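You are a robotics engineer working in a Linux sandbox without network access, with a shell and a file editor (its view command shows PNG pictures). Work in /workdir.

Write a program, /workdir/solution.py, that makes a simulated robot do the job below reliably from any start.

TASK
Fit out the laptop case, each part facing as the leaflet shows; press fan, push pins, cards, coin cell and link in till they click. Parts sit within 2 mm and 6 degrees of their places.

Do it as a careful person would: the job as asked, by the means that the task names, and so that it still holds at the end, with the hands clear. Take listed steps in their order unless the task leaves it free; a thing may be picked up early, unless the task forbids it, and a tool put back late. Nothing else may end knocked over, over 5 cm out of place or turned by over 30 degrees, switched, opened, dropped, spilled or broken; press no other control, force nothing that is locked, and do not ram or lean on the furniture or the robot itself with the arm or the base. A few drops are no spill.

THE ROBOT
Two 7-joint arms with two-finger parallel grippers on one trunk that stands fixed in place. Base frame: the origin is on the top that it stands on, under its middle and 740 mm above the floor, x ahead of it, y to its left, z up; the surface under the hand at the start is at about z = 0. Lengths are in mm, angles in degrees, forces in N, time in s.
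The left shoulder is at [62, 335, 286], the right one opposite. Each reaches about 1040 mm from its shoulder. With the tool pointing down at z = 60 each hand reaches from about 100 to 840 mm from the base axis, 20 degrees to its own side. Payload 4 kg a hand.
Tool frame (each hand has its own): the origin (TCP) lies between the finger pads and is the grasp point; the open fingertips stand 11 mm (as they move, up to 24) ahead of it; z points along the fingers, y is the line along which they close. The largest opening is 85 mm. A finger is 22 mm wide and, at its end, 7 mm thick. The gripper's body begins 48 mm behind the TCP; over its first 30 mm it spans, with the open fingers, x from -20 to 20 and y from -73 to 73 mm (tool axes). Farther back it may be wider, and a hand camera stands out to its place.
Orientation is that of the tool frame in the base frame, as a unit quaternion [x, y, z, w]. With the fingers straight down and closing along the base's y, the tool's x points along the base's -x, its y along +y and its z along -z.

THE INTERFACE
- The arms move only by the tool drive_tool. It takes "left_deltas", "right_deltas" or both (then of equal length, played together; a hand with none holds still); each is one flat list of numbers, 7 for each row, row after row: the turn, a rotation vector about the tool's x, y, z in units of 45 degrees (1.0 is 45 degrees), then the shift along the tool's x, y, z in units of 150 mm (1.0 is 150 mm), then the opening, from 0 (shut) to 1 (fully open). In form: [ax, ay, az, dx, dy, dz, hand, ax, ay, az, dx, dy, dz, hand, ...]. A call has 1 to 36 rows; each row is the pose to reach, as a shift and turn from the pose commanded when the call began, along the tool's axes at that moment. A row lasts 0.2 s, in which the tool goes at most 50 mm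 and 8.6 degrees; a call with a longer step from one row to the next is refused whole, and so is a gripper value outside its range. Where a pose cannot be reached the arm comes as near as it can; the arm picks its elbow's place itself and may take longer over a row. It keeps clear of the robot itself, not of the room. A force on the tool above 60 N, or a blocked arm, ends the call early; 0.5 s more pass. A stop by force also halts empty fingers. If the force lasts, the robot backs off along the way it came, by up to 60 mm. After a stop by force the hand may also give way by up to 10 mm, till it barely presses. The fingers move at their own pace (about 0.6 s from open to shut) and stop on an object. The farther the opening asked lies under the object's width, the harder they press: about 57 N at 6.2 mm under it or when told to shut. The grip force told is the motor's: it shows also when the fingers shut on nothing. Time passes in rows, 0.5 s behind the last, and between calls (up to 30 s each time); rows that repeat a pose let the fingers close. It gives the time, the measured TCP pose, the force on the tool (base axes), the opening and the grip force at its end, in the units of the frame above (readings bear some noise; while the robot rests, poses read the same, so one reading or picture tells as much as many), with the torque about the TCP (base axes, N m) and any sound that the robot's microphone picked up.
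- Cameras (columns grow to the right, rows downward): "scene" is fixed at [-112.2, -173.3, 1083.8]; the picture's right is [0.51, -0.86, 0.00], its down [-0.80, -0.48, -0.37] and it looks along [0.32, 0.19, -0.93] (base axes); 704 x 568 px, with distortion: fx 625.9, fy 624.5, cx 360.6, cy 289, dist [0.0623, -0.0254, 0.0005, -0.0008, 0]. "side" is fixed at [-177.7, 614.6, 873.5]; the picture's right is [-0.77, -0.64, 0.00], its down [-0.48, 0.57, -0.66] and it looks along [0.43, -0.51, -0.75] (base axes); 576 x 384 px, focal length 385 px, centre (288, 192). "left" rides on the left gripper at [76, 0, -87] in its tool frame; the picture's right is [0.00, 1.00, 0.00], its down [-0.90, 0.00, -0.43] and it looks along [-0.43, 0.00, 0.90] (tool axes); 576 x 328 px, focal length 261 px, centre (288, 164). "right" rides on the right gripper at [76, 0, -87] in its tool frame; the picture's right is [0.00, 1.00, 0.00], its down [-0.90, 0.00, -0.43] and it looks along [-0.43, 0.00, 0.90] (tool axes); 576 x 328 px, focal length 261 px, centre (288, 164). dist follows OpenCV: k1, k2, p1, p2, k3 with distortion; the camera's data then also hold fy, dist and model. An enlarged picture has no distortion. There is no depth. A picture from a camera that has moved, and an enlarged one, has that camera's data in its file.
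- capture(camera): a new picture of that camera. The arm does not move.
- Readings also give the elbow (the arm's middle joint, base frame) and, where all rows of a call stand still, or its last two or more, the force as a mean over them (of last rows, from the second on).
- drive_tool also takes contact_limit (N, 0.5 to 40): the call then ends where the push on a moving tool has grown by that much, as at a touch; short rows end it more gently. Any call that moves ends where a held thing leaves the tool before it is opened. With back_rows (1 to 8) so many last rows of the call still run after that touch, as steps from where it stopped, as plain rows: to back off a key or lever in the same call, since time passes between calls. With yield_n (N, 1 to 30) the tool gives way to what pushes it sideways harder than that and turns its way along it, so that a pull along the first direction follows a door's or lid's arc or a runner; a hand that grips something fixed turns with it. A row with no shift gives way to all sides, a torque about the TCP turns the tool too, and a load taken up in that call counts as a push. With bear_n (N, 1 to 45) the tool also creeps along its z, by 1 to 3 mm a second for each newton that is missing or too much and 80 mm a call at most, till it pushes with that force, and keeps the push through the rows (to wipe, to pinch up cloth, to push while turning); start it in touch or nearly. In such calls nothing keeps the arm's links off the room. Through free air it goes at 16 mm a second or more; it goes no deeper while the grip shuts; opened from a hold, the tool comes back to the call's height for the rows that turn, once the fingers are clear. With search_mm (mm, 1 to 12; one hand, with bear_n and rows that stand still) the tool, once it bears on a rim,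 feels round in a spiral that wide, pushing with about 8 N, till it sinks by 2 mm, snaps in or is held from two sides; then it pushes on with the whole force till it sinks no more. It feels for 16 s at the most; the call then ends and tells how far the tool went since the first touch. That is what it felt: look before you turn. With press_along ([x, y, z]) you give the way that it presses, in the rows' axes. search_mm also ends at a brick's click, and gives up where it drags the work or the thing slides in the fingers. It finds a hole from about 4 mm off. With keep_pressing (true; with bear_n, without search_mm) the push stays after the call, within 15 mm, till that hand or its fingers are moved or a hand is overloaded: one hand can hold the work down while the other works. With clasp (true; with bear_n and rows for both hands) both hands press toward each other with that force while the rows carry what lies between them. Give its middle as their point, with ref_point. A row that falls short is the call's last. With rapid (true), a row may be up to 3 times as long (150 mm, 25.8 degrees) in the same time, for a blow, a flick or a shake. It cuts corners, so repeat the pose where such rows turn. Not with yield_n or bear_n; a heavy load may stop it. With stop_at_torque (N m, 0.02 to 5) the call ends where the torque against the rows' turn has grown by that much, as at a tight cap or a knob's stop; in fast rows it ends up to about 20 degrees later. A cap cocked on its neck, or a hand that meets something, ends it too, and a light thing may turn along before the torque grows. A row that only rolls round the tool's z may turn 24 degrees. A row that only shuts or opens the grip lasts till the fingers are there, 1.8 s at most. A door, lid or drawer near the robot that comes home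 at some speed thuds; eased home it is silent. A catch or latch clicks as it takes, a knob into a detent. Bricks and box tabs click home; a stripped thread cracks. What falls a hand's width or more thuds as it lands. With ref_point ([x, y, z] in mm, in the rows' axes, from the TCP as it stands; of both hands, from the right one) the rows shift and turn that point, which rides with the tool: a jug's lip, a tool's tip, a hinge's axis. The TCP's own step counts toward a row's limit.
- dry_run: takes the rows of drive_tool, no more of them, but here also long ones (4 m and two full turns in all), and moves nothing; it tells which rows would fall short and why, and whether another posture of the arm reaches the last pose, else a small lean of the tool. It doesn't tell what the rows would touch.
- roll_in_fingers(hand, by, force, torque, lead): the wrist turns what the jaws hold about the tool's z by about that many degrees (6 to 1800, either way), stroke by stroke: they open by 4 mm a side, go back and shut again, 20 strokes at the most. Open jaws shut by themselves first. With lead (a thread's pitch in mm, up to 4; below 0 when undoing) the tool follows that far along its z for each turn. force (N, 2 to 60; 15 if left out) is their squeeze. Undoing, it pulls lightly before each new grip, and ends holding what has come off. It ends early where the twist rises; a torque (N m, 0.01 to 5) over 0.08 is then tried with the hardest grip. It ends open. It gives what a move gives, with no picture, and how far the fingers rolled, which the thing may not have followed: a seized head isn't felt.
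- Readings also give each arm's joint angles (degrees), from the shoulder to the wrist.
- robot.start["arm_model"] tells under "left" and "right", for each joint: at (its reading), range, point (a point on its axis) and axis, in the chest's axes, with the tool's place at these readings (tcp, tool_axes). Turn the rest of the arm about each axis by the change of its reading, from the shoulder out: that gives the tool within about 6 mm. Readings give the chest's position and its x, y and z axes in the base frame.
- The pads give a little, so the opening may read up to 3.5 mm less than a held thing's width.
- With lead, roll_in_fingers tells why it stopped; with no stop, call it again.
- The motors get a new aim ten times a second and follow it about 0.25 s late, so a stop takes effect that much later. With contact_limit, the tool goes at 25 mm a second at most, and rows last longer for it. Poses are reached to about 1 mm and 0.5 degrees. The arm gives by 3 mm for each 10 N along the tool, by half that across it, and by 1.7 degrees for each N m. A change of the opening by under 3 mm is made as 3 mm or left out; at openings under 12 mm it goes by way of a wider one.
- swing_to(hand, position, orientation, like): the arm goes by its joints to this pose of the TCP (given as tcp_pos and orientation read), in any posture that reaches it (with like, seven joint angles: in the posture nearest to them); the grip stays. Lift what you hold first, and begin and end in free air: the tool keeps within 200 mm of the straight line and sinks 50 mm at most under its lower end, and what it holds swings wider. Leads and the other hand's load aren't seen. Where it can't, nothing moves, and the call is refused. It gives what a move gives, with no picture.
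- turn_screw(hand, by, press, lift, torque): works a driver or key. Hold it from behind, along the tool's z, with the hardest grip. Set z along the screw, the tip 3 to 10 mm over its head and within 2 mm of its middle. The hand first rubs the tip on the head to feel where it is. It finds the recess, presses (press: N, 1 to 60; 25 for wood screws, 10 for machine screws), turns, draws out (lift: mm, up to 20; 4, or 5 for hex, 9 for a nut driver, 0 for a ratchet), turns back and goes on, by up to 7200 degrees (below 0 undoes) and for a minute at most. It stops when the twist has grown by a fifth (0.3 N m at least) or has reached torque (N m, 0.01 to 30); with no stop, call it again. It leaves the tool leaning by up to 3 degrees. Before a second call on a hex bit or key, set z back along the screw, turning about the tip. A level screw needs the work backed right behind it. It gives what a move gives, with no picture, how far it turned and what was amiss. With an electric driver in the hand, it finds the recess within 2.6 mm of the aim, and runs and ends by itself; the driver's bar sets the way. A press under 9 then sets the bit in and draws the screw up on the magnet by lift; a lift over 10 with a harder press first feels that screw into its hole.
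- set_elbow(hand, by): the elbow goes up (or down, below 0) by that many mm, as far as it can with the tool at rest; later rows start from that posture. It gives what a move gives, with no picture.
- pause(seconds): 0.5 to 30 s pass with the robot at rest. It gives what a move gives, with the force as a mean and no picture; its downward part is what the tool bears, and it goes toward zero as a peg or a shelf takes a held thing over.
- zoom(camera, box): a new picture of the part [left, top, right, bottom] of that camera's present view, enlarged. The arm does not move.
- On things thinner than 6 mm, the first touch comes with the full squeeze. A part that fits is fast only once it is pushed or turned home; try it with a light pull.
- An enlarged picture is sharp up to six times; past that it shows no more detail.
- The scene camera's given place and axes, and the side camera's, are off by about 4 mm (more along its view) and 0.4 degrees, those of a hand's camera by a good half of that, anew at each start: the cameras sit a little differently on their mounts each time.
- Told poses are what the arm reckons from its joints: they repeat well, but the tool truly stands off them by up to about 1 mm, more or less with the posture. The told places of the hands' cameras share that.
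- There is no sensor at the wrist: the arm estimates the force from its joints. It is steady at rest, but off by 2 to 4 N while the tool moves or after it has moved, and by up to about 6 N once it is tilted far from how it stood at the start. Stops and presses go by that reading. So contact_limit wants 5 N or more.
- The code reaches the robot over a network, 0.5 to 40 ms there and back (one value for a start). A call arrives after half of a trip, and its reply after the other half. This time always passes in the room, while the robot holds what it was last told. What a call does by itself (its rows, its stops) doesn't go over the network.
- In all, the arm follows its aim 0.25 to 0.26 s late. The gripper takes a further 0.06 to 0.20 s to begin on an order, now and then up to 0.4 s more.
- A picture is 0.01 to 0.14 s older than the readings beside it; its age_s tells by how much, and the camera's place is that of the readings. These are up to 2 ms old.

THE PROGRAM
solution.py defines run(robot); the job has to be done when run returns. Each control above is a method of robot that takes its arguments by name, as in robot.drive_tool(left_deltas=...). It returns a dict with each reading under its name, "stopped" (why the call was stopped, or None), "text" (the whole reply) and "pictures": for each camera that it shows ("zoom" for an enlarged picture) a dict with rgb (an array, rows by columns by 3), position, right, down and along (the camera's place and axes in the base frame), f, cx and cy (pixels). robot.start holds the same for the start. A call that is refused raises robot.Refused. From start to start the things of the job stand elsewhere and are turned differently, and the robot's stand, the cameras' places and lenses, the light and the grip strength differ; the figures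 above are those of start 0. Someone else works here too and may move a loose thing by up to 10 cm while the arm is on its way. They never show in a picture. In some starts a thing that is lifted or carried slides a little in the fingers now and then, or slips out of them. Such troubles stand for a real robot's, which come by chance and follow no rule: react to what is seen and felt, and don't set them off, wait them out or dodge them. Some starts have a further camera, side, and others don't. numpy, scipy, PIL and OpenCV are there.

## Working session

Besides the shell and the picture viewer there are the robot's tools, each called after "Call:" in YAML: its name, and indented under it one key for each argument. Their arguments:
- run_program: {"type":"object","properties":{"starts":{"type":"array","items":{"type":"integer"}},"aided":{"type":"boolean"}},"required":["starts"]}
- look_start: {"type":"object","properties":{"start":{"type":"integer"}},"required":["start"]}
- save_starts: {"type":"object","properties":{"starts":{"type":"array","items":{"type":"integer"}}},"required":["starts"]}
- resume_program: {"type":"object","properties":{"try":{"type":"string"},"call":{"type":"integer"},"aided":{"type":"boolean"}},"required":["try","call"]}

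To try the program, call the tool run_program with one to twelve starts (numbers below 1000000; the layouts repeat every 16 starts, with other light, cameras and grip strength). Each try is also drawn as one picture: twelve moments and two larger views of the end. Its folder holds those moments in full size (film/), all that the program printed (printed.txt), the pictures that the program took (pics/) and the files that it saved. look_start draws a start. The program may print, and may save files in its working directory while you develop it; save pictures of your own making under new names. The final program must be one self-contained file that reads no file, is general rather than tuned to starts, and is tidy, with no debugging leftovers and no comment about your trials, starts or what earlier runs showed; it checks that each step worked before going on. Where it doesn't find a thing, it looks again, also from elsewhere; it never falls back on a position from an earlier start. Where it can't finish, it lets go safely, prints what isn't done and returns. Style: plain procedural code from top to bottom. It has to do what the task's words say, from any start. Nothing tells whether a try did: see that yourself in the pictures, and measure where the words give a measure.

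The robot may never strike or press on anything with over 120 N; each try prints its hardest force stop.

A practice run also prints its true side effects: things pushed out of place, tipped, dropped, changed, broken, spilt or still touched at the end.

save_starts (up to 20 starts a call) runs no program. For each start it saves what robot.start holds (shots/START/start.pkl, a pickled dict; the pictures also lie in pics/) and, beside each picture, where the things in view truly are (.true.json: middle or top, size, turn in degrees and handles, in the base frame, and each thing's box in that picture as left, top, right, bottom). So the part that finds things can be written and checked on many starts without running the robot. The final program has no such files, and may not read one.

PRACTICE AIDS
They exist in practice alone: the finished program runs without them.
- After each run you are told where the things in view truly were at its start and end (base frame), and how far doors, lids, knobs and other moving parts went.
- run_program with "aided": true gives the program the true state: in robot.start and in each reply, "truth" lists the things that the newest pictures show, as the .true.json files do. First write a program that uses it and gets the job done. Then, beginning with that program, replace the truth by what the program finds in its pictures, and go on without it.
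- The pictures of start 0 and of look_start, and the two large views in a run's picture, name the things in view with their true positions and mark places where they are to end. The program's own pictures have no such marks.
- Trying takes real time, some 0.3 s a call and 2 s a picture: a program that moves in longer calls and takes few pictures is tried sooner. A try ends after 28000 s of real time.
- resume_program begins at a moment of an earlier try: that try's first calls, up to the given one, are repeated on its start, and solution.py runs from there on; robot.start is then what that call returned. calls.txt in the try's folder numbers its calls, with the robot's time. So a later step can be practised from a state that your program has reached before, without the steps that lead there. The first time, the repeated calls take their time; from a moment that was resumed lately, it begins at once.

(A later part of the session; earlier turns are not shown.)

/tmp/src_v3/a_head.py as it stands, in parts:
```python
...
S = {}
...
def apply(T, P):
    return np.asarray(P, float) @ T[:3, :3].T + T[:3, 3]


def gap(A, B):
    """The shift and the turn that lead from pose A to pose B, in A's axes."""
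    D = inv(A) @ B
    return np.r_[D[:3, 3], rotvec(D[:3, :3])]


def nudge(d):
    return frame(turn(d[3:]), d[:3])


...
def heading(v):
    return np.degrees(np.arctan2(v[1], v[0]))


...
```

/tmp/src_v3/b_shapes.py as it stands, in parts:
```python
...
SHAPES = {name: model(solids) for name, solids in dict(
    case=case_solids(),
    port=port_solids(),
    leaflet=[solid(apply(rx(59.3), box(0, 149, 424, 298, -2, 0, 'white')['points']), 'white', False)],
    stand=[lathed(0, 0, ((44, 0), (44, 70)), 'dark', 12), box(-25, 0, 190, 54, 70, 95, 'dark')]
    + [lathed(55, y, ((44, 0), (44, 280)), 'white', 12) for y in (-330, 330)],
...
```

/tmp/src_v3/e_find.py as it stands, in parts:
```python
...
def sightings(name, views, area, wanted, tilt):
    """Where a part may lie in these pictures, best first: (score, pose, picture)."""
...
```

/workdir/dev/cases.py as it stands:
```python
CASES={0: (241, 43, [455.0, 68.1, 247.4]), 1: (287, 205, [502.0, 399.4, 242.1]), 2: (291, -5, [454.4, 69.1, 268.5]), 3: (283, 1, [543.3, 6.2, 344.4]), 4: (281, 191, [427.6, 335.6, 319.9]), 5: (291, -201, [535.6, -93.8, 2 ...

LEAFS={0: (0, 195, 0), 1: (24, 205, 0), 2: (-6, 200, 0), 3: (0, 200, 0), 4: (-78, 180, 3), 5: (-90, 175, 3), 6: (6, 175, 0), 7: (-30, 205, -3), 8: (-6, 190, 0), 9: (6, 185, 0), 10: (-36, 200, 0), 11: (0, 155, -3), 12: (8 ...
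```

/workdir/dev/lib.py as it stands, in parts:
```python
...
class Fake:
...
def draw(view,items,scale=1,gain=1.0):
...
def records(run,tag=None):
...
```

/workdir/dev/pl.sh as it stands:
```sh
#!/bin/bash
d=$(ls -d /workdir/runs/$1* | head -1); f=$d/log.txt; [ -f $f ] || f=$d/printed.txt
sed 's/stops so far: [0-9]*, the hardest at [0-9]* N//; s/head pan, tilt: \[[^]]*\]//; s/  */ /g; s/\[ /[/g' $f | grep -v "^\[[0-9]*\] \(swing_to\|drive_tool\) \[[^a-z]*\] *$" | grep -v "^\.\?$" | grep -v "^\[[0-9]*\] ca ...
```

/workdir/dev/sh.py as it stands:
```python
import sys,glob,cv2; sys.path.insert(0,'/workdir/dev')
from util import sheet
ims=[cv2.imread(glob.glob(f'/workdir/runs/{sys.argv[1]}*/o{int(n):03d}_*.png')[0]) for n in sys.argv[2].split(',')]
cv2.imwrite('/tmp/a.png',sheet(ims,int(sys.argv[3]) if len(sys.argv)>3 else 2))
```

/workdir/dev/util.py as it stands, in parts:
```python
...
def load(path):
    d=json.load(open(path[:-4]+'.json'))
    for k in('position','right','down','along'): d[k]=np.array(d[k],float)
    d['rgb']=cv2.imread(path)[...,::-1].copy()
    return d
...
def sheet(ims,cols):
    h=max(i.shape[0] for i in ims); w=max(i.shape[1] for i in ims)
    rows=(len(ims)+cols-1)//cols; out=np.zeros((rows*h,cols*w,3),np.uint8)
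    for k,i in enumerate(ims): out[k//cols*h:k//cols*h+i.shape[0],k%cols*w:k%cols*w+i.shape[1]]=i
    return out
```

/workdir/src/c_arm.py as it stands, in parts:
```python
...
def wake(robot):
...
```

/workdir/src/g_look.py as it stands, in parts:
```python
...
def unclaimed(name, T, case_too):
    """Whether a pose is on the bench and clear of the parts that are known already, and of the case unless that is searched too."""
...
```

```bash
cd /workdir; bash dev/pl.sh 027_start12 230 | sed -n 1,75p
```

```text
[36] fix left [-0.51 1.59 0.6 -0.02 0.09 -0.11]
[56] fix right [-1.08 0.12 -1.08 -0. -0.02 0.04]
[84] refused left [44.2 -0.4 -26. 90.5 5.2 90.2 -69.7] -> [119. -7. 0. 97. 11. 96. -118.] [188. 51. 398.] [-2. 100. 399.] other [-28.9 -15.9 0.7 92. 0.3 104. -0.1]
[126] seek battery 0.64(199,449,13)
[126] seek sink 0.84(179,586,5)
[126] seek port 0.83(388,-320,12)
[126] seek touchpad 0.96(400,-184,11)
[126] seek storage 0.88(206,-196,13)
[126] seek speaker 0.98(237,521,12) 0.97(237,465,12)
[126] seek memory 0.91(268,-186,13) 0.89(332,-182,14)
[126] seek fan 0.95(346,360,5)
[126] seek link 0.81(231,-313,14)
[126] seek hinge 0.95(260,373,14) 0.57(448,514,1)
[126] seek radio 0.79(289,-278,-1)
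[126] seek coin 0.93(292,-341,13) 0.63(636,-511,14) 0.56(416,523,13) 0.54(419,417,-0)
[126] seek pin 0.88(440,-14,5) 0.84(144,-39,17)
[126] case [283.87 100.21 -0. -0. -0. -89.95] leaflet [84. 205. 0. 0. 0. 0.]
[126] ====== 0 speaker
[176] locate 2 speaker 0.92 [236.7 521.1 13.1] yaw -90 lean 0.4 moved 0 TRUE(237,522,18 yaw -90 tilt 0 z[13, 22])
[176] PLAN left tilt 15 cost 2.85 (0, 0, True) rise 0.0 spread 8.0 
[179] lower short -0.39 lat [0.04 0.33] F [-1.3, 1.0, 1.7] False
[182] picked 22.0 16.2
[190] inhand 3 speaker [-0.02 -0.33 0.12 -0.26 -0.03 0.12] [0.88]
[193] lower short 0.17 lat [-0.33 0.06] F [-0.5, -0.1, 1.5] False
[201] refused left [-43.7 -2.2 9. 108.2 -3.3 78.8 -3.8] -> [-90. -16. 0. 92. 0. 104. -0.] [234. 527. 312.] [60. 520. 456.] other [-28.6 -16. 1. 92.2 0.2 103.8 -0.2]
[214] CHECK 7 [0.3 -0.06 0.5 ] [0.96 0.87] TRUE(220,234,16 yaw -90 tilt 0 z[11, 20])
[214] ====== 1 speaker
[234] locate 9 speaker 0.92 [236.7 465.1 13.5] yaw -90 lean 0.4 moved 0 TRUE(237,466,18 yaw -90 tilt 0 z[13, 22])
[234] PLAN left tilt 8 cost 1.98 (0, 0, True) rise 0.0 spread 8.0 
[237] lower short 0.21 lat [0.39 0.11] F [0.6, -0.2, 2.6] False
[240] picked 22.0 15.3
[250] inhand 10 speaker [-0.01 0.07 -0.15 -0.21 0.05 -0.04] [0.91]
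[253] lower short -0.5 lat [-0.11 -0.18] F [-1.5, 0.3, 2.8] False
[261] CHECK 14 [0.56 0.46 0.34] [0.97 0.87] TRUE(219,-35,16 yaw -90 tilt 0 z[11, 20])
[261] ====== 2 hinge
[274] locate 16 hinge 0.75 [259.7 371.4 13.9] yaw -90 lean 3.2 moved 2 TRUE(265,372,18 yaw -90 tilt 0 z[13, 22])
[274] PLAN left tilt 18 cost 2.21 (0, 0, True) rise 0.0 spread 8.0 
[279] lower short 0.28 lat [-0.48 0.43] F [0.4, 0.7, -0.5] False
[282] picked 40.0 15.8
[286] inhand 17 hinge [0.03 -0.14 0.02 1.42 0.47 0.38] [0.71]
[289] lower short 0.42 lat [-0.14 0.44] F [0.0, 1.6, 1.8] False
[297] CHECK 21 [0.55 0.39 0.25] [0.96 0.73] TRUE(377,222,16 yaw -90 tilt 0 z[11, 20])
[297] ====== 3 hinge
[314] locate 23 hinge 0.36 [450.4 512.4 22.1] yaw -90 lean 7.1 moved 3 TRUE(211,372,18 yaw -90 tilt 0 z[13, 22])
[359] refused left [69.9 1.2 -16.9 90. 7.9 93.4 -86.2] -> [125. -3. 0. 96. 12. 97. -124.] [118. 38. 394.] [-22. 96. 396.] other [-28.7 -15.9 0.7 92. 0.5 103.9 -0.4]
[398] seek hinge 0.89(205,373,14) 0.70(376,209,15) 0.66(207,-182,12) 0.61(216,239,14)
[415] locate 25 hinge 0.71 [208.4 370.3 13.1] yaw -90 lean 1.6 moved 4 TRUE(211,372,18 yaw -90 tilt 0 z[13, 22])
[429] refused left [-60.7 -0.8 -7.5 97. 0.6 84.8 54.4] -> [18. 29. 0. 108. 1. 47. 164.] [239. 571. 363.] [442. 205. 117.] other [-28.6 -16. 1.1 92.1 0.1 103.8 -0.1]
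[439] locate 27 hinge 0.79 [373. 221.4 11.3] yaw -90 lean 0.8 moved 13 TRUE(377,222,16 yaw -90 tilt 0 z[11, 20])
[464] locate 29 hinge 0.54 [212.7 240. 9.8] yaw 180 lean 7.4 moved 4 TRUE(211,372,18 yaw -90 tilt 0 z[13, 22])
[496] locate 31 hinge 0.49 [216.9 -181.2 1.3] yaw 95 lean 9.6 moved 10 TRUE(377,222,16 yaw -90 tilt 0 z[11, 20])
[520] refused left [-45.3 2.9 8.1 96.4 -0.7 83.7 94.9] -> [-96. -9. 0. 96. -4. 99. 96.] [254. 581. 346.] [57. 546. 408.] other [-28.6 -15.9 1. 92.1 0.4 103.9 -0.4]
[542] refused left [72.2 1.4 -20.9 91. 9. 94.1 -92.6] -> [134. -3. 0. 97. 14. 98. -134.] [91. 43. 389.] [-42. 113. 394.] other [-28.6 -15.9 1. 92.1 0.4 103.9 -0.4]
[556] refused left [8.1 1.7 10. 85. 9.6 86.2 -29.1] -> [-90. -16. 0. 92. 0. 104. -0.] [424. 391. 422.] [60. 520. 456.] other [-28.6 -15.9 1. 92.1 0.4 103.9 -0.4]
[587] seek hinge 0.64(206,373,13) 0.80(218,-39,13) 0.50(217,235,14) 0.46(203,-178,-1)
[611] locate 33 hinge 0.75 [212.5 -36.5 10.4] yaw 0 lean 6.6 moved 6 TRUE(377,222,16 yaw -90 tilt 0 z[11, 20])
[611] failed: no hinge was found within reach
[637] locate 35 hinge 0.83 [217.4 235.6 5.9] yaw 179 lean 8.7 moved 0 TRUE(211,372,18 yaw -90 tilt 0 z[13, 22])
[648] locate 37 hinge 0.82 [208.6 370.5 13.6] yaw -90 lean 1.0 moved 4 TRUE(211,372,18 yaw -90 tilt 0 z[13, 22])
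[670] locate 39 hinge 0.51 [208. -181. 10.7] yaw 94 lean 32.0 moved 5 TRUE(377,222,16 yaw -90 tilt 0 z[11, 20])
[715] refused left [47.9 1.3 -12.1 87.7 2. 91.4 -59.4] -> [105. -5. 0. 94. 7. 96. -104.] [228. 57. 403.] [31. 80. 404.] other [-28.9 -16.1 0.8 92.3 0.2 103.8 -0.2]
[727] refused left [10.6 -1.7 20.9 88.1 3. 83.1 -20.4] -> [-90. -16. 0. 92. 0. 104. -0.] [414. 410. 421.] [60. 520. 456.] other [-28.9 -16.1 0.8 92.3 0.2 103.8 -0.2]
[755] seek hinge 0.48(217,232,13) 0.63(218,-39,13) 0.89(202,381,1) 0.69(373,208,15)
[770] locate 41 hinge 0.83 [208.4 370.5 14.1] yaw -90 lean 1.1 moved 13 TRUE(211,372,18 yaw -90 tilt 0 z[13, 22])
[789] locate 43 hinge 0.73 [369.1 221.6 7.3] yaw -88 lean 8.9 moved 14 TRUE(377,222,16 yaw -90 tilt 0 z[11, 20])
[808] locate 45 hinge 0.72 [211. -35.9 8.6] yaw -1 lean 12.9 moved 7 TRUE(377,222,16 yaw -90 tilt 0 z[11, 20])
[808] failed: no hinge was found within reach
[832] locate 47 hinge 0.86 [216.8 231.2 10.4] yaw 0 lean 24.4 moved 1 TRUE(211,372,18 yaw -90 tilt 0 z[13, 22])
[867] refused left [28. -0.9 -18.7 90.7 -0.9 88.9 -46.4] -> [135. -15. 0. 104. 15. 96. -136.] [268. 98. 397.] [-11. 150. 398.] other [-28.6 -15.9 1.1 92. 0.3 104. -0.1]
[901] act FAILED swing_to was refused: it found no way there; nothing moved
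[901] act FAILED swing_to was refused: it found no way there; nothing moved
[901] refused right [-107.4 -32.9 1.9 103.9 1.6 111.6 99.5] -> [-157. -41. 0. 110. 1. 115. 157.] [33. -379. 433.] [63. -322. 409.] other [-86.5 -15.9 2.2 92.1 0.8 103.7 -1.1]
[919] act FAILED swing_to was refused: it found no way there; nothing moved
[919] act FAILED swing_to was refused: it found no way there; nothing moved
[919] refused right [-104.2 -32.1 1.2 110. 1.8 105.2 105.6] -> [-157. -41. 0. 110. 1. 115. 157.] [34. -392. 399.] [63. -322. 409.] other [-86.5 -15.9 2.2 92.1 0.8 103.7 -1.1]
```

View /workdir/runs/027_start12/film.png

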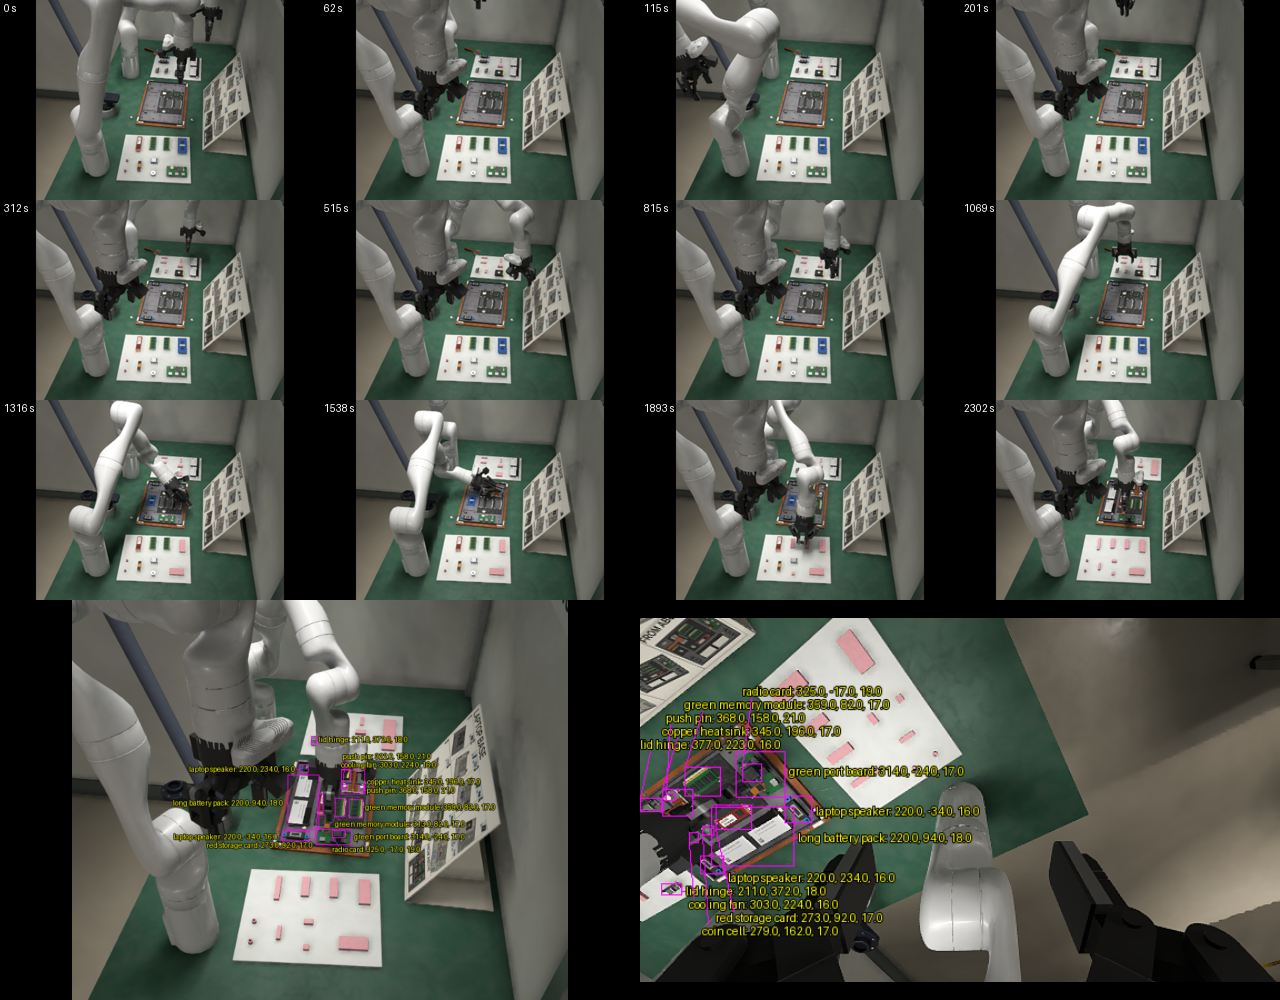

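```bash
cd /workdir; cat > dev/v12.py <<'E'
exec(open('/workdir/dev/lib.py').read())
run,name=sys.argv[1:3]; n=int(sys.argv[3]) if len(sys.argv)>3 else 0
wake(Fake(0))
r=records(run,['survey'])[n]; S.update(white=r['white'],case=r['case'],leaflet=r['leaflet'],bench=r['bench'])
V=r['views']
f=sightings(name,V,S['bench'],lambda T:unclaimed(name,T,False),1.5)
for s,T,v in f[:6]: print(round(s,2),T[:3,3],heading(T[:,0]),[i for i,x in enumerate(V) if x is v])
sheet([draw(v,[(SHAPES[name],T) for s,T,w in f[:3]]+[(SHAPES['leaflet'],S['leaflet'])]) for v in V],3)
E
python3 dev/v12.py 027_start12 battery; cat dev/util.py | head -30
```

```text
0.63 [434.06 435.    12.1 ] -90.20130107498484 [2]
0.62 [198.58 448.99  12.97] -90.04839328486747 [0]
0.59 [198.35 412.15  13.82] -90.12379406882772 [0]
0.45 [ 586.02 -171.08    8.44] -0.12813259690536308 [8]
0.44 [419.37 434.72  11.73] 89.42972864166634 [1]
0.32 [ 244.75 -351.4    -1.16] 3.975215473952168 [7]
import numpy as np, cv2, json, glob, pickle, os
from scipy.spatial.transform import Rotation as Rot
def load(path):
    d=json.load(open(path[:-4]+'.json'))
    for k in('position','right','down','along'): d[k]=np.array(d[k],float)
    d['rgb']=cv2.imread(path)[...,::-1].copy()
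    return d
def proj(pic,P):
    d=np.asarray(P,float)-pic['position']
    z=d@pic['along']; x=d@pic['right']/z; y=d@pic['down']/z
    if 'dist' in pic:
        k1,k2,p1,p2,k3=pic['dist']; r2=x*x+y*y; s=1+k1*r2+k2*r2**2+k3*r2**3
        x,y=x*s+2*p1*x*y+p2*(r2+2*x*x), y*s+p1*(r2+2*y*y)+2*p2*x*y
    return np.stack([pic['cx']+pic['f']*x,pic['cy']+pic.get('fy',pic['f'])*y],-1)
def back(pic,uv,z):
    uv=np.asarray(uv,float)
    x=(uv[...,0]-pic['cx'])/pic['f']; y=(uv[...,1]-pic['cy'])/pic.get('fy',pic['f'])
    d=pic['along']+x[...,None]*pic['right']+y[...,None]*pic['down']
    return pic['position']+d*((z-pic['position'][2])/d[...,2])[...,None]
def show(path,rgb): cv2.imwrite(path,np.ascontiguousarray(rgb[...,::-1]))
def sheet(ims,cols):
    h=max(i.shape[0] for i in ims); w=max(i.shape[1] for i in ims)
    rows=(len(ims)+cols-1)//cols; out=np.zeros((rows*h,cols*w,3),np.uint8)
    for k,i in enumerate(ims): out[k//cols*h:k//cols*h+i.shape[0],k%cols*w:k%cols*w+i.shape[1]]=i
    return out
```

```bash
cd /workdir; sed -i 's/^sheet(\(.*\))$/show("\/tmp\/a.png",sheet(\1))/' dev/v12.py; python3 dev/v12.py 027_start12 battery >/dev/null
```

```text
(no output)
```

View /tmp/a.png

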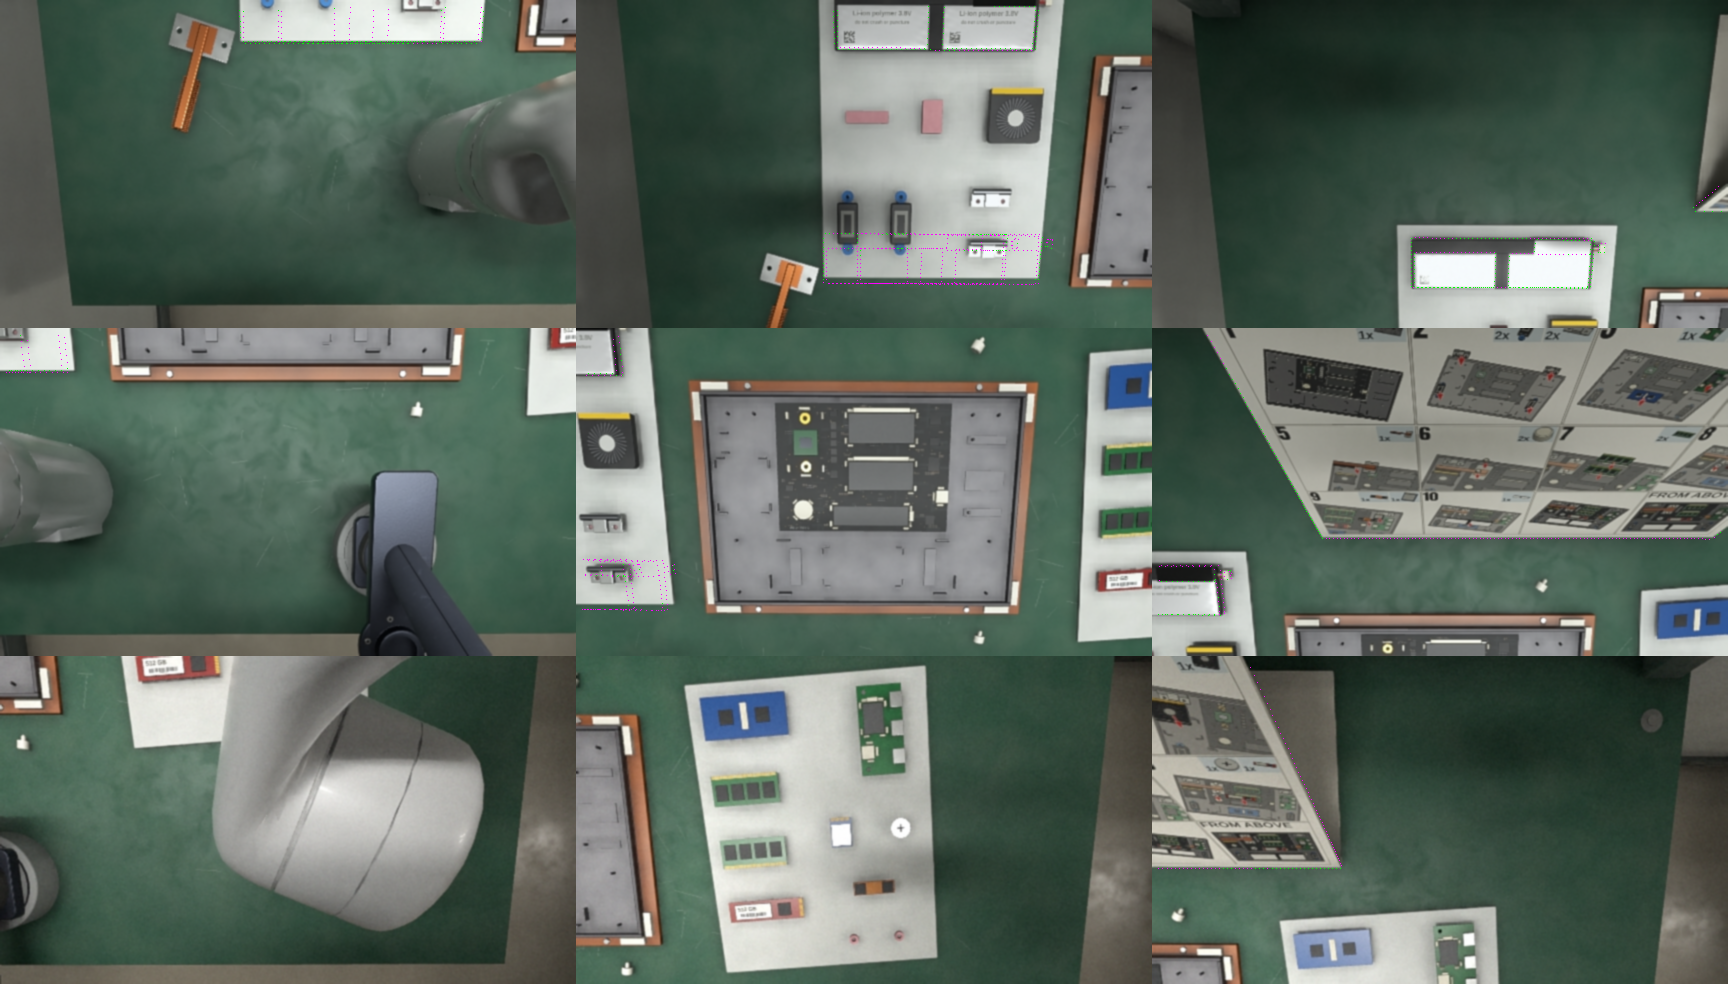

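```bash
cd /workdir; bash dev/pl.sh 027_start11 200 | grep -v refused | sed -n 1,16p;  bash dev/pl.sh 027_start11 200 | awk '/====== 2 hinge/{c++} c==1' | sed -n 1,42p
```

```text
[37] fix left [-0.51 1.15 0.16 -0.03 0.01 0.05]
[57] fix right [2.43 1.68 -1.86 -0. -0.02 0.11]
[137] seek battery 0.62(396,449,-1)
[137] seek sink 0.75(310,435,17)
[137] seek port 0.77(441,-375,14)
[137] seek touchpad 0.85(463,-242,14)
[137] seek storage 0.94(268,-241,13)
[137] seek speaker 0.95(198,447,3) 0.95(190,502,11)
[137] seek memory 0.86(392,-231,2) 0.81(330,-231,1)
[137] seek fan 0.81(324,354,12)
[137] seek link 0.80(285,-359,13)
[137] seek hinge 0.73(238,356,3) 0.62(185,349,14)
[137] seek radio 0.96(345,-328,14)
[137] seek coin 0.91(345,-390,14) 0.57(586,-558,14)
[137] seek pin 0.66(291,-301,21) 0.61(45,-217,6) 0.44(136,309,19) 0.43(132,516,9) 0.40(377,-153,19)
[137] case [234.91 49.49 0. -0. -0. -90.01] leaflet [0. 150. 0. -0. 0. -3.]
[280] ====== 2 hinge
[307] locate 18 hinge 0.85 [235.7 357.7 15.2] yaw -80 lean 3.9 moved 3 TRUE(240,358,18 yaw -81 tilt 0 z[13, 22])
[307] PLAN right tilt 4 cost 6.59 (0, 0, True) rise 0.0 spread 8.0 
[311] lower short 0.01 lat [0.1 0.16] F [-0.2, 1.1, 3.7] False
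[314] picked 39.9 15.7
[315] drive_tool [239.34 358.61 61.14] [-0.9, 2.3, 1.2] stopped in row 2 (right hand): the held thing left the tool; the commanded pose is now the measured one
[315] failed: stopped on the way up
[320] locate 20 hinge 0.63 [244.8 359.9 14.6] yaw -80 lean 47.8 moved 10 TRUE(251,360,14 yaw -81 tilt 52 z[4, 24])
[358] locate 22 hinge 0.74 [246.5 360.3 15.3] yaw -81 lean 53.1 moved 2 TRUE(251,360,14 yaw -81 tilt 52 z[4, 24])
[358] PLAN left tilt 38 cost 15.45 (0, 0, True) rise 2.56 spread 8.0 ('stage', array([61., -145.]))
[364] lower short 0.17 lat [0.06 -0.03] F [0.8, -1.1, 2.7] False
[367] failed: the grip did not take
[375] locate 24 hinge 0.78 [246.7 359.9 15.2] yaw -79 lean 55.4 moved 0 TRUE(252,360,14 yaw -80 tilt 55 z[3, 24])
[375] PLAN left tilt 19 cost 23.78 (0, 0, True) rise 0.09 spread 8.0 ('stage', array([61., -145.]))
[380] lower short 0.22 lat [0.66 0.15] F [2.3, -3.2, 2.1] False
[384] failed: the grip did not take
[384] GAVE UP 2
[385] ====== 3 hinge
[402] locate 26 hinge 0.7 [246. 360.1 15.1] yaw -80 lean 53.5 moved 1 TRUE(251,360,14 yaw -80 tilt 55 z[3, 24])
[402] PLAN left tilt 18 cost 5.17 (0, 0, True) rise 0.0 spread 8.0 
[408] lower short -0.48 lat [-0.05 -0.31] F [0.5, -1.4, 1.3] False
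[410] drive_tool [266.99 362.08 32.94] [0.3, 0.4, 2.7] stopped in row 1 (left hand): the force on the tool passed its limit at 60 N (the readings are from after the stop); the commanded pose is now th
[412] failed: the grip did not take
[419] locate 28 hinge 0.69 [246. 359. 15.] yaw -81 lean 54.1 moved 1 TRUE(251,359,14 yaw -81 tilt 55 z[3, 24])
[419] PLAN left tilt 19 cost 9.17 (0, 0, True) rise 0.04 spread 8.0 
[425] lower short 0.02 lat [0.47 0.2 ] F [0.3, 0.1, 1.2] False
[429] picked 39.5 16.0
[440] inhand 29 hinge [-0.06 -0.16 0.17 0.33 -0.21 -0.24] [0.77]
[443] lower short 0.1 lat [0.39 0.06] F [0.1, -2.3, 0.2] False
[455] CHECK 33 [0.72 -0.01 3.46] [0.89 0.69] TRUE(327,-72,16 yaw -90 tilt 0 z[11, 20])
[455] ====== 4 port
[478] locate 35 port 0.78 [441.3 -375.4 12.3] yaw -90 lean 0.3 moved 0 TRUE(442,-376,17 yaw -90 tilt 0 z[13, 20])
[478] PLAN right tilt 0 cost 0.43 (0, 0, True) rise 0.0 spread 8.0 
[482] lower short 0.39 lat [0.18 -0.25] F [0.1, 1.0, 2.0] False
[485] picked 44.1 25.9
[492] inhand 36 port [-0.1 -0.23 0.19 -0.28 -0.04 0.08] [0.73]
[494] lower short 1.16 lat [0.3 0.36] F [0.8, 1.5, 4.0] False
[502] CHECK 40 [0.45 -0.53 0.27] [0.75 0.8 ] TRUE(263,-75,17 yaw -90 tilt 0 z[13, 20])
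[502] ====== 5 touchpad
[518] locate 42 touchpad 0.9 [464.2 -240.6 13.1] yaw -90 lean 0.3 moved 1 TRUE(464,-242,15 yaw -90 tilt 0 z[13, 16])
[518] PLAN right tilt 0 cost 0.92 (0, 0, True) rise 0.0 spread 8.0 
[521] lower short 0.16 lat [-0.42 0.1 ] F [0.9, 0.5, 1.9] False
```

```bash
cd /workdir; awk '{ if ($0 ~ /./) print }' runs/027_start11/calls.txt | sed -n 1,3p | cut -c1-300; grep -n "" runs/027_start11/calls.txt | awk -F'[ ]+' '{print}' | grep -E " (36[0-9]|38[0-4]|40[6-9]|41[0-2])(\.[0-9])? s" | cut -c1-250; python3 dev/sh.py 027_start11 21,22,24,26 2
```

```text
1 1.6 s drive_tool
2 3.3 s drive_tool
3 7.5 s swing_to
173:173 361.8 s drive_tool
174:174 363.7 s drive_tool
175:175 365.4 s drive_tool
176:176 367.1 s drive_tool
177:177 368.3 s drive_tool
185:185 380.2 s drive_tool
186:186 381.7 s drive_tool
187:187 383.6 s drive_tool
200:200 406.5 s drive_tool
201:201 408.4 s drive_tool
202:202 409.5 s drive_tool
203:203 410.8 s drive_tool
204:204 412.3 s drive_tool
```

View /tmp/a.png

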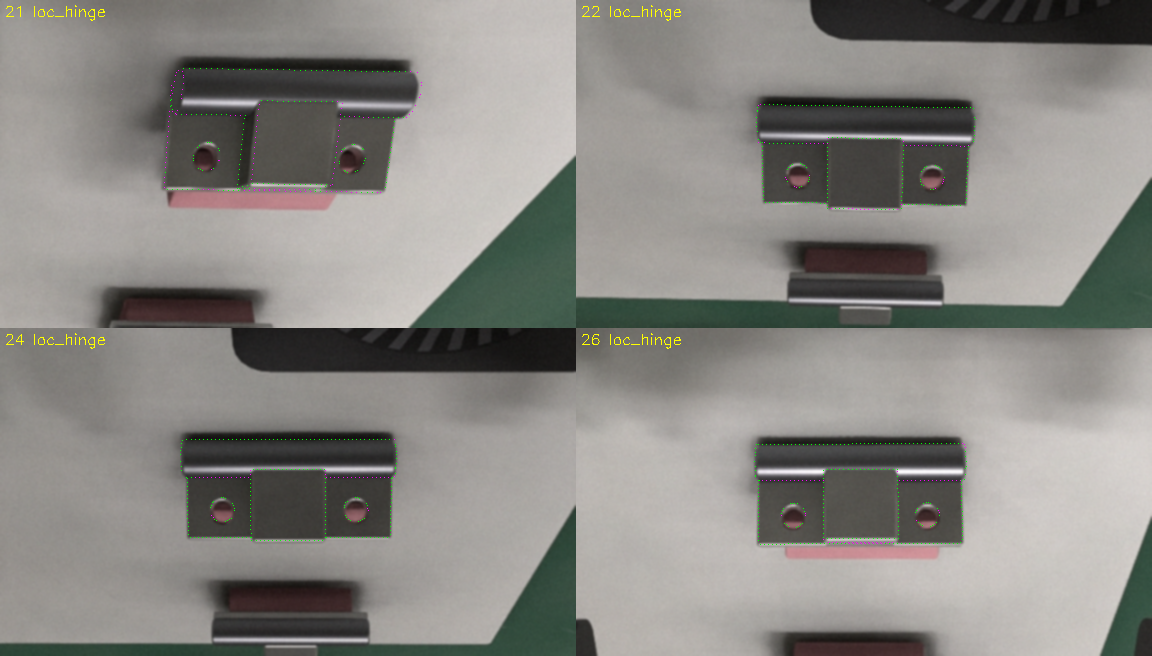

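```bash
cd /workdir; bash dev/pl.sh 027_start12 200 | grep -v refused | awk '/====== 7 sink/{c++} /====== 10 mem/{c=0} c==1' ; grep "case \[" runs/027_start12/log.txt | awk '{t=substr($1,2)+0} t>1310 && t<1570' | cut -c1-100
```

```text
[1219] ====== 7 sink
[1243] locate 78 sink 0.76 [179.1 586.9 2.8] yaw -17 lean 3.8 moved 1 TRUE(142,599,6 yaw -17 tilt 6 z[-6, 18])
[1243] PLAN left tilt 6 cost 1.09 (0, 0, True) rise 0.15 spread 8.0 
[1247] lower short 0.04 lat [0.3 0.5] F [-0.2, 1.4, 2.8] False
[1250] picked 10.0 30.1
[1257] inhand 79 sink [-0.33 -0. -0.04 0.21 0.08 -0.16] [0.89]
[1260] lower short 0.42 lat [0.35 0.08] F [-0.9, 0.8, 1.5] False
[1268] CHECK 83 [0.6 1. 0.33] [0.88 0.8 ] TRUE(346,195,17 yaw -90 tilt 0 z[11, 24])
[1268] ====== 8 pin
[1298] locate 85 pin 0.81 [441.9 -15.3 6. ] yaw 148 lean 0.1 moved 3 TRUE(439,-13,6 yaw -32 tilt 90 z[0, 11])
[1298] PLAN right tilt 10 cost 1.69 square rise 0.0 spread 8.0 
[1302] lower short 0.01 lat [0.44 0.64] F [-0.9, -0.7, 0.3] False
[1305] picked 10.8 27.3
[1322] inhand 86 pin [0.19 0.02 0.06 0.01 -0.19 0.1 ] [0.78]
[1329] EASE short 3.9 [-0.07 0.37] [-1.7 -4.1 5.7]
[1330] inhand 88 pin [0.06 0.06 0.07 0.01 0.14 -0. ] [0.69]
[1337] EASE short 3.17 [-0.19 0.43] [-1.8 -2. 5.9]
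[1338] inhand 90 pin [0.09 -0.02 0.13 0.01 0.13 -0.04] [0.8]
[1344] EASE short 4.19 [0.56 0.21] [-2. -3.7 6.3]
[1345] inhand 92 pin [0.01 -0.03 0.04 0. 0.36 -0.02] [0.82]
[1346] inhand 94 pin [0.04 0.01 0. 0.01 -0.33 0.04] [0.81]
[1348] inhand 96 pin [0.05 -0.03 0.07 0. 0.04 0.15] [0.81]
[1349] inhand 98 pin [-0.03 -0.04 -0.08 0.02 -0.23 0.04] [0.74]
[1355] EASE short 3.82 [-0.35 0.24] [-1.2 -4.3 5.8]
[1356] inhand 100 pin [-0.15 0.05 -0.15 0. -0.08 -0. ] [0.8]
[1363] EASE short 3.71 [0.42 0.56] [-1.1 -3. 5.6]
[1364] inhand 102 pin [-0.11 -0. -0.1 0.02 -0.02 -0.03] [0.72]
[1371] EASE short 3.31 [0.19 0.38] [-2.2 -4.6 6.5]
[1372] inhand 104 pin [0. 0.01 0.09 0. 0.4 -0.04] [0.82]
[1379] EASE short 3.87 [0.19 0.64] [-1.7 -3.1 6.4]
[1380] failed: the part did not go into its seat
[1402] lower short -0.01 lat [0.45 0.29] F [-0.5, 0.9, 1.5] False
[1410] locate 107 pin 0.78 [448.8 123. 6. ] yaw 180 lean 0.2 moved 1 TRUE(445,124,6 yaw 90 tilt 90 z[-1, 12])
[1410] PLAN right tilt 10 cost 1.76 square rise 0.0 spread 8.0 
[1414] lower short -0.35 lat [-0.06 0.05] F [0.0, -0.1, 0.3] False
[1417] picked 10.8 31.1
[1436] inhand 108 pin [0.89 -0.01 -0.18 0.01 -0.46 0.05] [0.8]
[1442] EASE short 4.18 [0.39 0.11] [-1.7 -3.8 6.9]
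[1443] inhand 110 pin [0.05 -0.04 0.06 0. 0.13 0.09] [0.78]
[1449] EASE short 4.22 [-0.38 0.25] [-2.1 -3.9 6.4]
[1450] inhand 112 pin [0.03 0.02 0.06 0. 0.11 0.05] [0.83]
[1456] EASE short 3.78 [-0.35 -0.17] [-1.3 -3.5 6.2]
[1457] inhand 114 pin [0.06 -0.01 0.07 0.01 0.22 0.02] [0.85]
[1462] EASE short 3.99 [-0.3 0.51] [-2.3 -3.4 3.9]
[1463] inhand 116 pin [0.08 -0.03 0.03 0. -0.29 0.04] [0.84]
[1469] EASE short 3.9 [0. 0.61] [-1.2 -2.8 6. ]
[1470] inhand 118 pin [-0.09 0. -0.12 -0. -0.22 0.04] [0.87]
[1475] EASE short 3.97 [0.06 -0.53] [-1.1 -3.5 5. ]
[1476] inhand 120 pin [-0.04 0.03 -0.03 0. -0. -0.04] [0.79]
[1482] EASE short 4.41 [-0.16 0.21] [-1.8 -3.6 6.1]
[1483] failed: the part did not go into its seat
[1504] lower short 0.24 lat [0.4 0.04] F [-0.5, 0.0, 0.5] False
[1513] locate 123 pin 0.79 [449.3 122.2 6.1] yaw 180 lean 0.0 moved 1 TRUE(445,123,5 yaw 90 tilt 90 z[-1, 12])
[1513] PLAN right tilt 10 cost 1.76 square rise 0.0 spread 8.0 
[1517] lower short -0.4 lat [0.41 -0.26] F [-1.2, -1.1, 0.5] False
[1520] picked 10.4 31.7
[1539] inhand 124 pin [0.41 -0.02 0.01 -0. -0.48 0.05] [0.88]
[1545] EASE short 3.9 [-0.14 0.06] [-1.5 -4.3 5.5]
[1546] inhand 126 pin [0.04 0.01 0.01 0.01 -0.06 -0.03] [0.77]
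[1552] EASE short 3.79 [0.06 -0.04] [-1.6 -2.2 4.8]
[1553] inhand 128 pin [0.03 0.02 0.03 0.01 -0.01 -0.02] [0.86]
[1560] EASE short 1.51 [-1.18 0.03] [-3.2 -3.8 2.3]
[1574] CHECK 132 [0.16 1.98 1.44] [0.85 0.96] TRUE(368,158,22 yaw -164 tilt 0 z[15, 29])
[1579] lower short -0.12 lat [0.3 -0.06] F [-1.0, 1.2, 1.6] False
[1585] drive_tool [370.04 158.53 47.63] [-2.2, -2.8, 14.2] heard: snap
[1591] press right True [-2 0 5]@[0.5 0.2 1.2] [-2 -1 8]@[0.4 0.3 1.1] [-2 -1 13]@[0.4 0.2 0.9] [-2 -3 14]@[0. -0.1 -0.1]SNAP
[1591] ====== 9 pin
[1621] locate 134 pin 0.8 [139.5 -31.9 6. ] yaw 171 lean 2.0 moved 8 TRUE(139,-32,6 yaw -9 tilt 90 z[0, 11])
[1621] PLAN left tilt 8 cost 11.16 ('head', 0) rise 0.0 spread 8.0 ('stage', array([132., -94.]))
[1625] lower short -0.03 lat [0.08 -0.44] F [-0.6, 1.4, 2.4] False
[1629] failed: the grip did not take
[1636] locate 136 pin 0.0 [161.4 -36.4 23.1] yaw -172 lean 5.3 moved 22 TRUE(148,40,6 yaw -98 tilt 90 z[-2, 13])
[1644] changes 137 0.060
[1644] seek pin 0.94(151,40,6) 0.58(182,-157,17) 0.56(39,22,18) 0.51(181,320,6)
[1654] locate 139 pin 0.84 [148.9 40.8 5.5] yaw 172 lean 0.4 moved 2 TRUE(148,40,6 yaw -98 tilt 90 z[-2, 13])
[1654] PLAN left tilt 8 cost 12.33 ('head', 7) rise 0.0 spread 8.0 ('stage', array([132., -94.]))
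[1658] lower short -0.03 lat [-0.07 -0.29] F [1.3, 1.0, 2.6] False
[1661] picked 10.8 26.3
[1679] lower short -0.36 lat [0.14 0.5 ] F [0.3, -0.3, 1.9] False
[1697] locate 141 pin 0.76 [132.8 -92.4 6. ] yaw 0 lean 0.5 moved 2 TRUE(134,-93,6 yaw 90 tilt 90 z[-1, 12])
[1697] PLAN left tilt 10 cost 1.5 square rise 0.0 spread 8.0 
[1704] lower short 0.07 lat [-0.09 0.2 ] F [1.0, 0.2, 1.2] False
[1707] picked 10.4 32.3
[1717] inhand 142 pin [-0.19 0.03 -0.05 -0. -0.47 0. ] [0.91]
[1724] EASE short 0.89 [0.02 -0.2 ] [-1.1 -0.5 0.3]
[1738] CHECK 146 [0.17 2.12 1.61] [1. 0.9] TRUE(322,158,22 yaw -165 tilt 0 z[15, 29])
[1743] lower short 0.04 lat [0.37 -0.43] F [-1.1, 0.9, 1.9] False
[1748] drive_tool [321.46 158.76 47.81] [-1.1, 2.6, 10.5] heard: snap
[1753] press left True [-2 1 7]@[0.7 -0.5 1.1] [-1 3 10]@[0.2 0.4 0. ]SNAP
[1322] case [ 0.9  -2.51  0.   -0.02  0.01 -0.2 ] [0.8]
[1330] case [ 1.11 -2.79  0.24  0.03  0.02 -0.23] [0.8]
[1338] case [ 1.03  0.48 -0.14 -0.04 -0.02  0.11] [0.67]
[1345] case [ 0.8  -2.35 -0.16 -0.04  0.01 -0.21] [0.84]
[1346] case [ 1.52  0.77 -0.21 -0.04 -0.02  0.1 ] [0.66]
[1348] case [ 0.91 -2.51 -0.25 -0.02  0.01 -0.17] [0.79]
[1349] case [ 1.25 -2.5  -0.05  0.04  0.01 -0.18] [0.71]
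[1356] case [ 1.07 -2.12 -0.05  0.05  0.01 -0.19] [0.7]
[1364] case [ 1.16 -2.53  0.02  0.04  0.01 -0.21] [0.76]
[1372] case [ 1.04 -2.49  0.12  0.02  0.02 -0.18] [0.72]
[1436] case [ 0.79 -2.48 -0.04 -0.03  0.01 -0.21] [0.78]
[1443] case [ 1.1  -2.49  0.02 -0.    0.01 -0.21] [0.74]
[1450] case [ 1.04 -2.71  0.08 -0.01  0.01 -0.19] [0.75]
[1457] case [ 1.   -2.59  0.11  0.01  0.01 -0.18] [0.72]
[1463] case [ 1.09 -2.63  0.18  0.03  0.01 -0.19] [0.74]
[1470] case [ 0.44 -2.79  0.28  0.06  0.02 -0.17] [0.69]
[1476] case [ 1.   -2.66 -0.08  0.01  0.01 -0.19] [0.78]
[1539] case [ 0.99 -2.8   0.17 -0.01  0.01 -0.24] [0.78]
[1546] case [ 1.25 -2.65  0.04  0.01  0.01 -0.19] [0.76]
[1553] case [ 1.36  0.69 -0.37 -0.04 -0.02  0.14] [0.65]
```

```bash
cd /workdir; python3 dev/sh.py 027_start12 86,87,91,127,129,143 2
```

```text
(no output)
```

View /tmp/a.png

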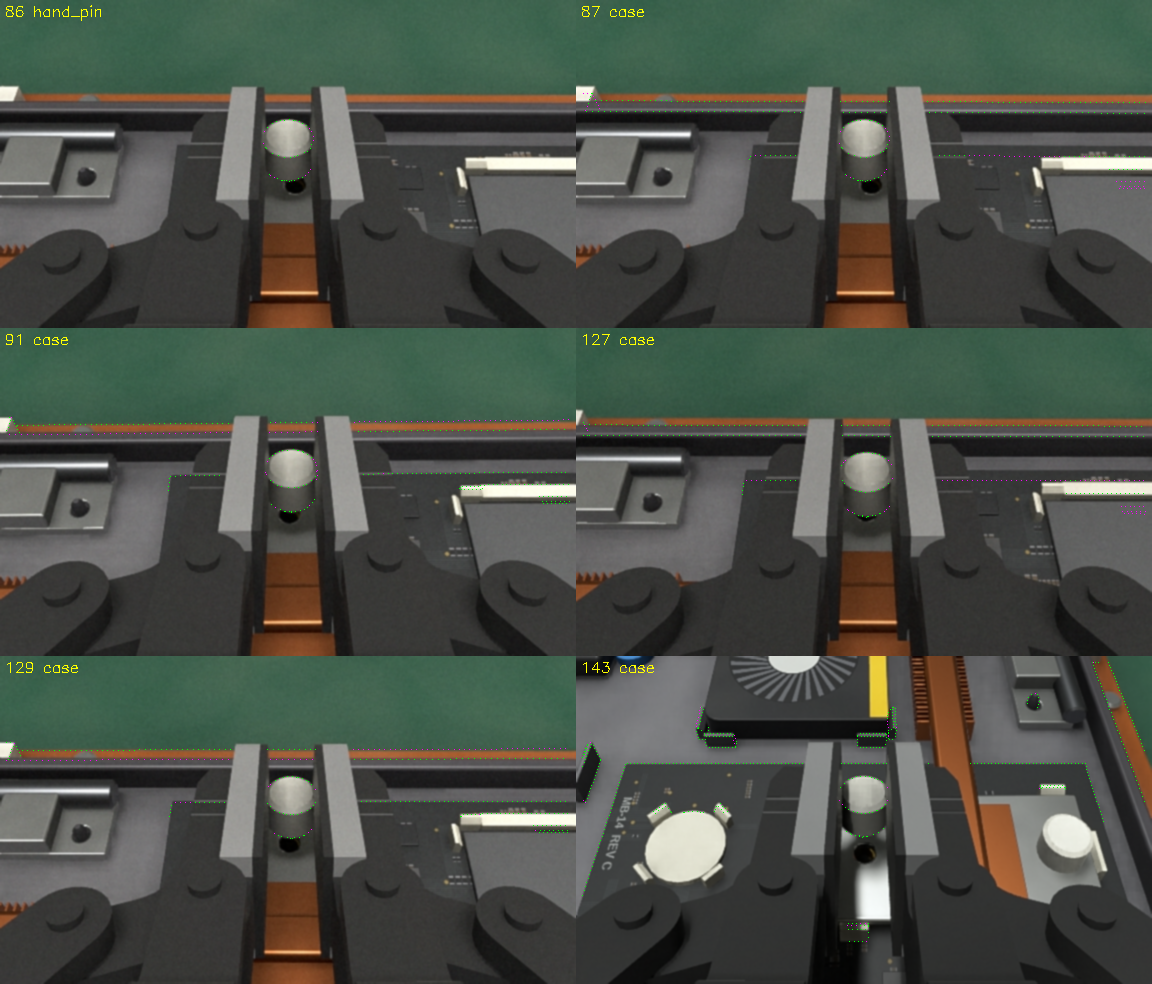

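```bash
cd /workdir; cat > dev/v13.py <<'E'
exec(open('/workdir/dev/lib.py').read())
for run in sys.argv[1:]:
    R=[r for r in pickle.load(open(f'/workdir/runs/{run}/log.pkl','rb')) if r['tag']=='case']
    C=R[0]['case']; D=np.array([gap(C,r['r']) for r in R]); m=np.median(D,0); M=C@nudge(m)
    out=[]
    for r in R:
        v=r['views'][-1]; p=v['tool'][:3,3].copy(); p[2]=15
        d=apply(inv(M),apply(r['r'],apply(inv(M),p)))-apply(inv(M),p)
        out.append((v['hand'][0],len(r['views']),d,r['n']))
    print(run,'median',m)
    for h in 'lr':
        d=np.array([o[2] for o in out if o[0]==h])
        if len(d): print('  ',h,len(d),'med',np.median(d,0),'dev50/90/max',np.percentile(norm((d-np.median(d,0))[:,:2],axis=1),[50,90,100]))
    print('   big',[(o[3],o[0],o[1],o[2].round(1).tolist()) for o in out if norm(o[2][:2])>1.6])
E
python3 dev/v13.py 027_start8 027_start9 027_start11 027_start12 027_start14 027_start15
```

```text
027_start8 median [-0.61  0.41  0.99 -0.   -0.   -0.01]
   l 8 med [-0.57 -0.14 -0.41] dev50/90/max [0.21 0.45 0.56]
   r 30 med [ 0.05 -0.08  0.12] dev50/90/max [0.26 0.54 1.22]
   big []
027_start9 median [ 0.01  0.91  0.83  0.01  0.01 -0.01]
   l 24 med [-0.08 -0.35 -0.08] dev50/90/max [0.32 0.47 0.94]
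   r 19 med [0.37 0.45 0.88] dev50/90/max [0.42 0.93 1.27]
   big [(81, 'r', 1, [1.1, 1.5, -0.0])]
027_start11 median [-1.03 -0.45  0.69  0.02  0.01 -0.  ]
   l 32 med [0.08 0.06 0.09] dev50/90/max [0.4  0.76 1.33]
   r 17 med [-0.27 -0.18 -0.25] dev50/90/max [0.64 1.21 1.39]
   big []
027_start12 median [ 0.78 -0.5   0.09  0.01  0.01 -0.08]
   l 27 med [-0.82  0.25  0.04] dev50/90/max [0.5  0.91 1.67]
   r 26 med [ 0.36 -1.86 -0.04] dev50/90/max [0.28 3.99 4.77]
   big [(66, 'r', 1, [1.0, 2.6, 0.5]), (67, 'r', 2, [1.2, 2.8, 0.3]), (87, 'r', 1, [0.3, -1.9, -0.1]), (89, 'r', 1, [0.5, -2.1, 0.2]), (93, 'r', 1, [0.2, -1.7, -0.3]), (97, 'r', 1, [0.2, -1.9, -0.4]), (99, 'r', 1, [0.6, -1.9, -0.1]), (103, 'r', 1, [0.5, -1.9, -0.0]), (105, 'r', 1, [0.4, -1.9, 0.0]), (109, 'r', 1, [0.2, -1.8, -0.2]), (111, 'r', 1, [0.5, -1.9, -0.1]), (113, 'r', 1, [0.4, -2.1, -0.0]), (115, 'r', 1, [0.3, -2.0, 0.0]), (117, 'r', 1, [0.4, -2.0, 0.1]), (119, 'r', 1, [-0.2, -2.2, 0.3]), (121, 'r', 1, [0.3, -2.0, -0.2]), (125, 'r', 1, [0.4, -2.1, 0.1]), (127, 'r', 1, [0.6, -2.0, -0.1]), (130, 'r', 2, [-1.2, 2.6, -0.1])]
027_start14 median [-0.19 -0.01  1.12  0.01  0.01 -0.11]
   l 22 med [-0.02  0.15 -0.2 ] dev50/90/max [0.43 0.68 0.84]
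   r 17 med [-0.17 -0.48  0.52] dev50/90/max [0.33 0.53 1.5 ]
   big []
027_start15 median [ 0.54 -0.98  0.85  0.01 -0.   -0.  ]
   l 14 med [ 0.02 -0.21 -0.31] dev50/90/max [0.37 0.77 0.85]
   r 31 med [-0.04  0.1   0.14] dev50/90/max [0.45 0.66 1.15]
   big []
```

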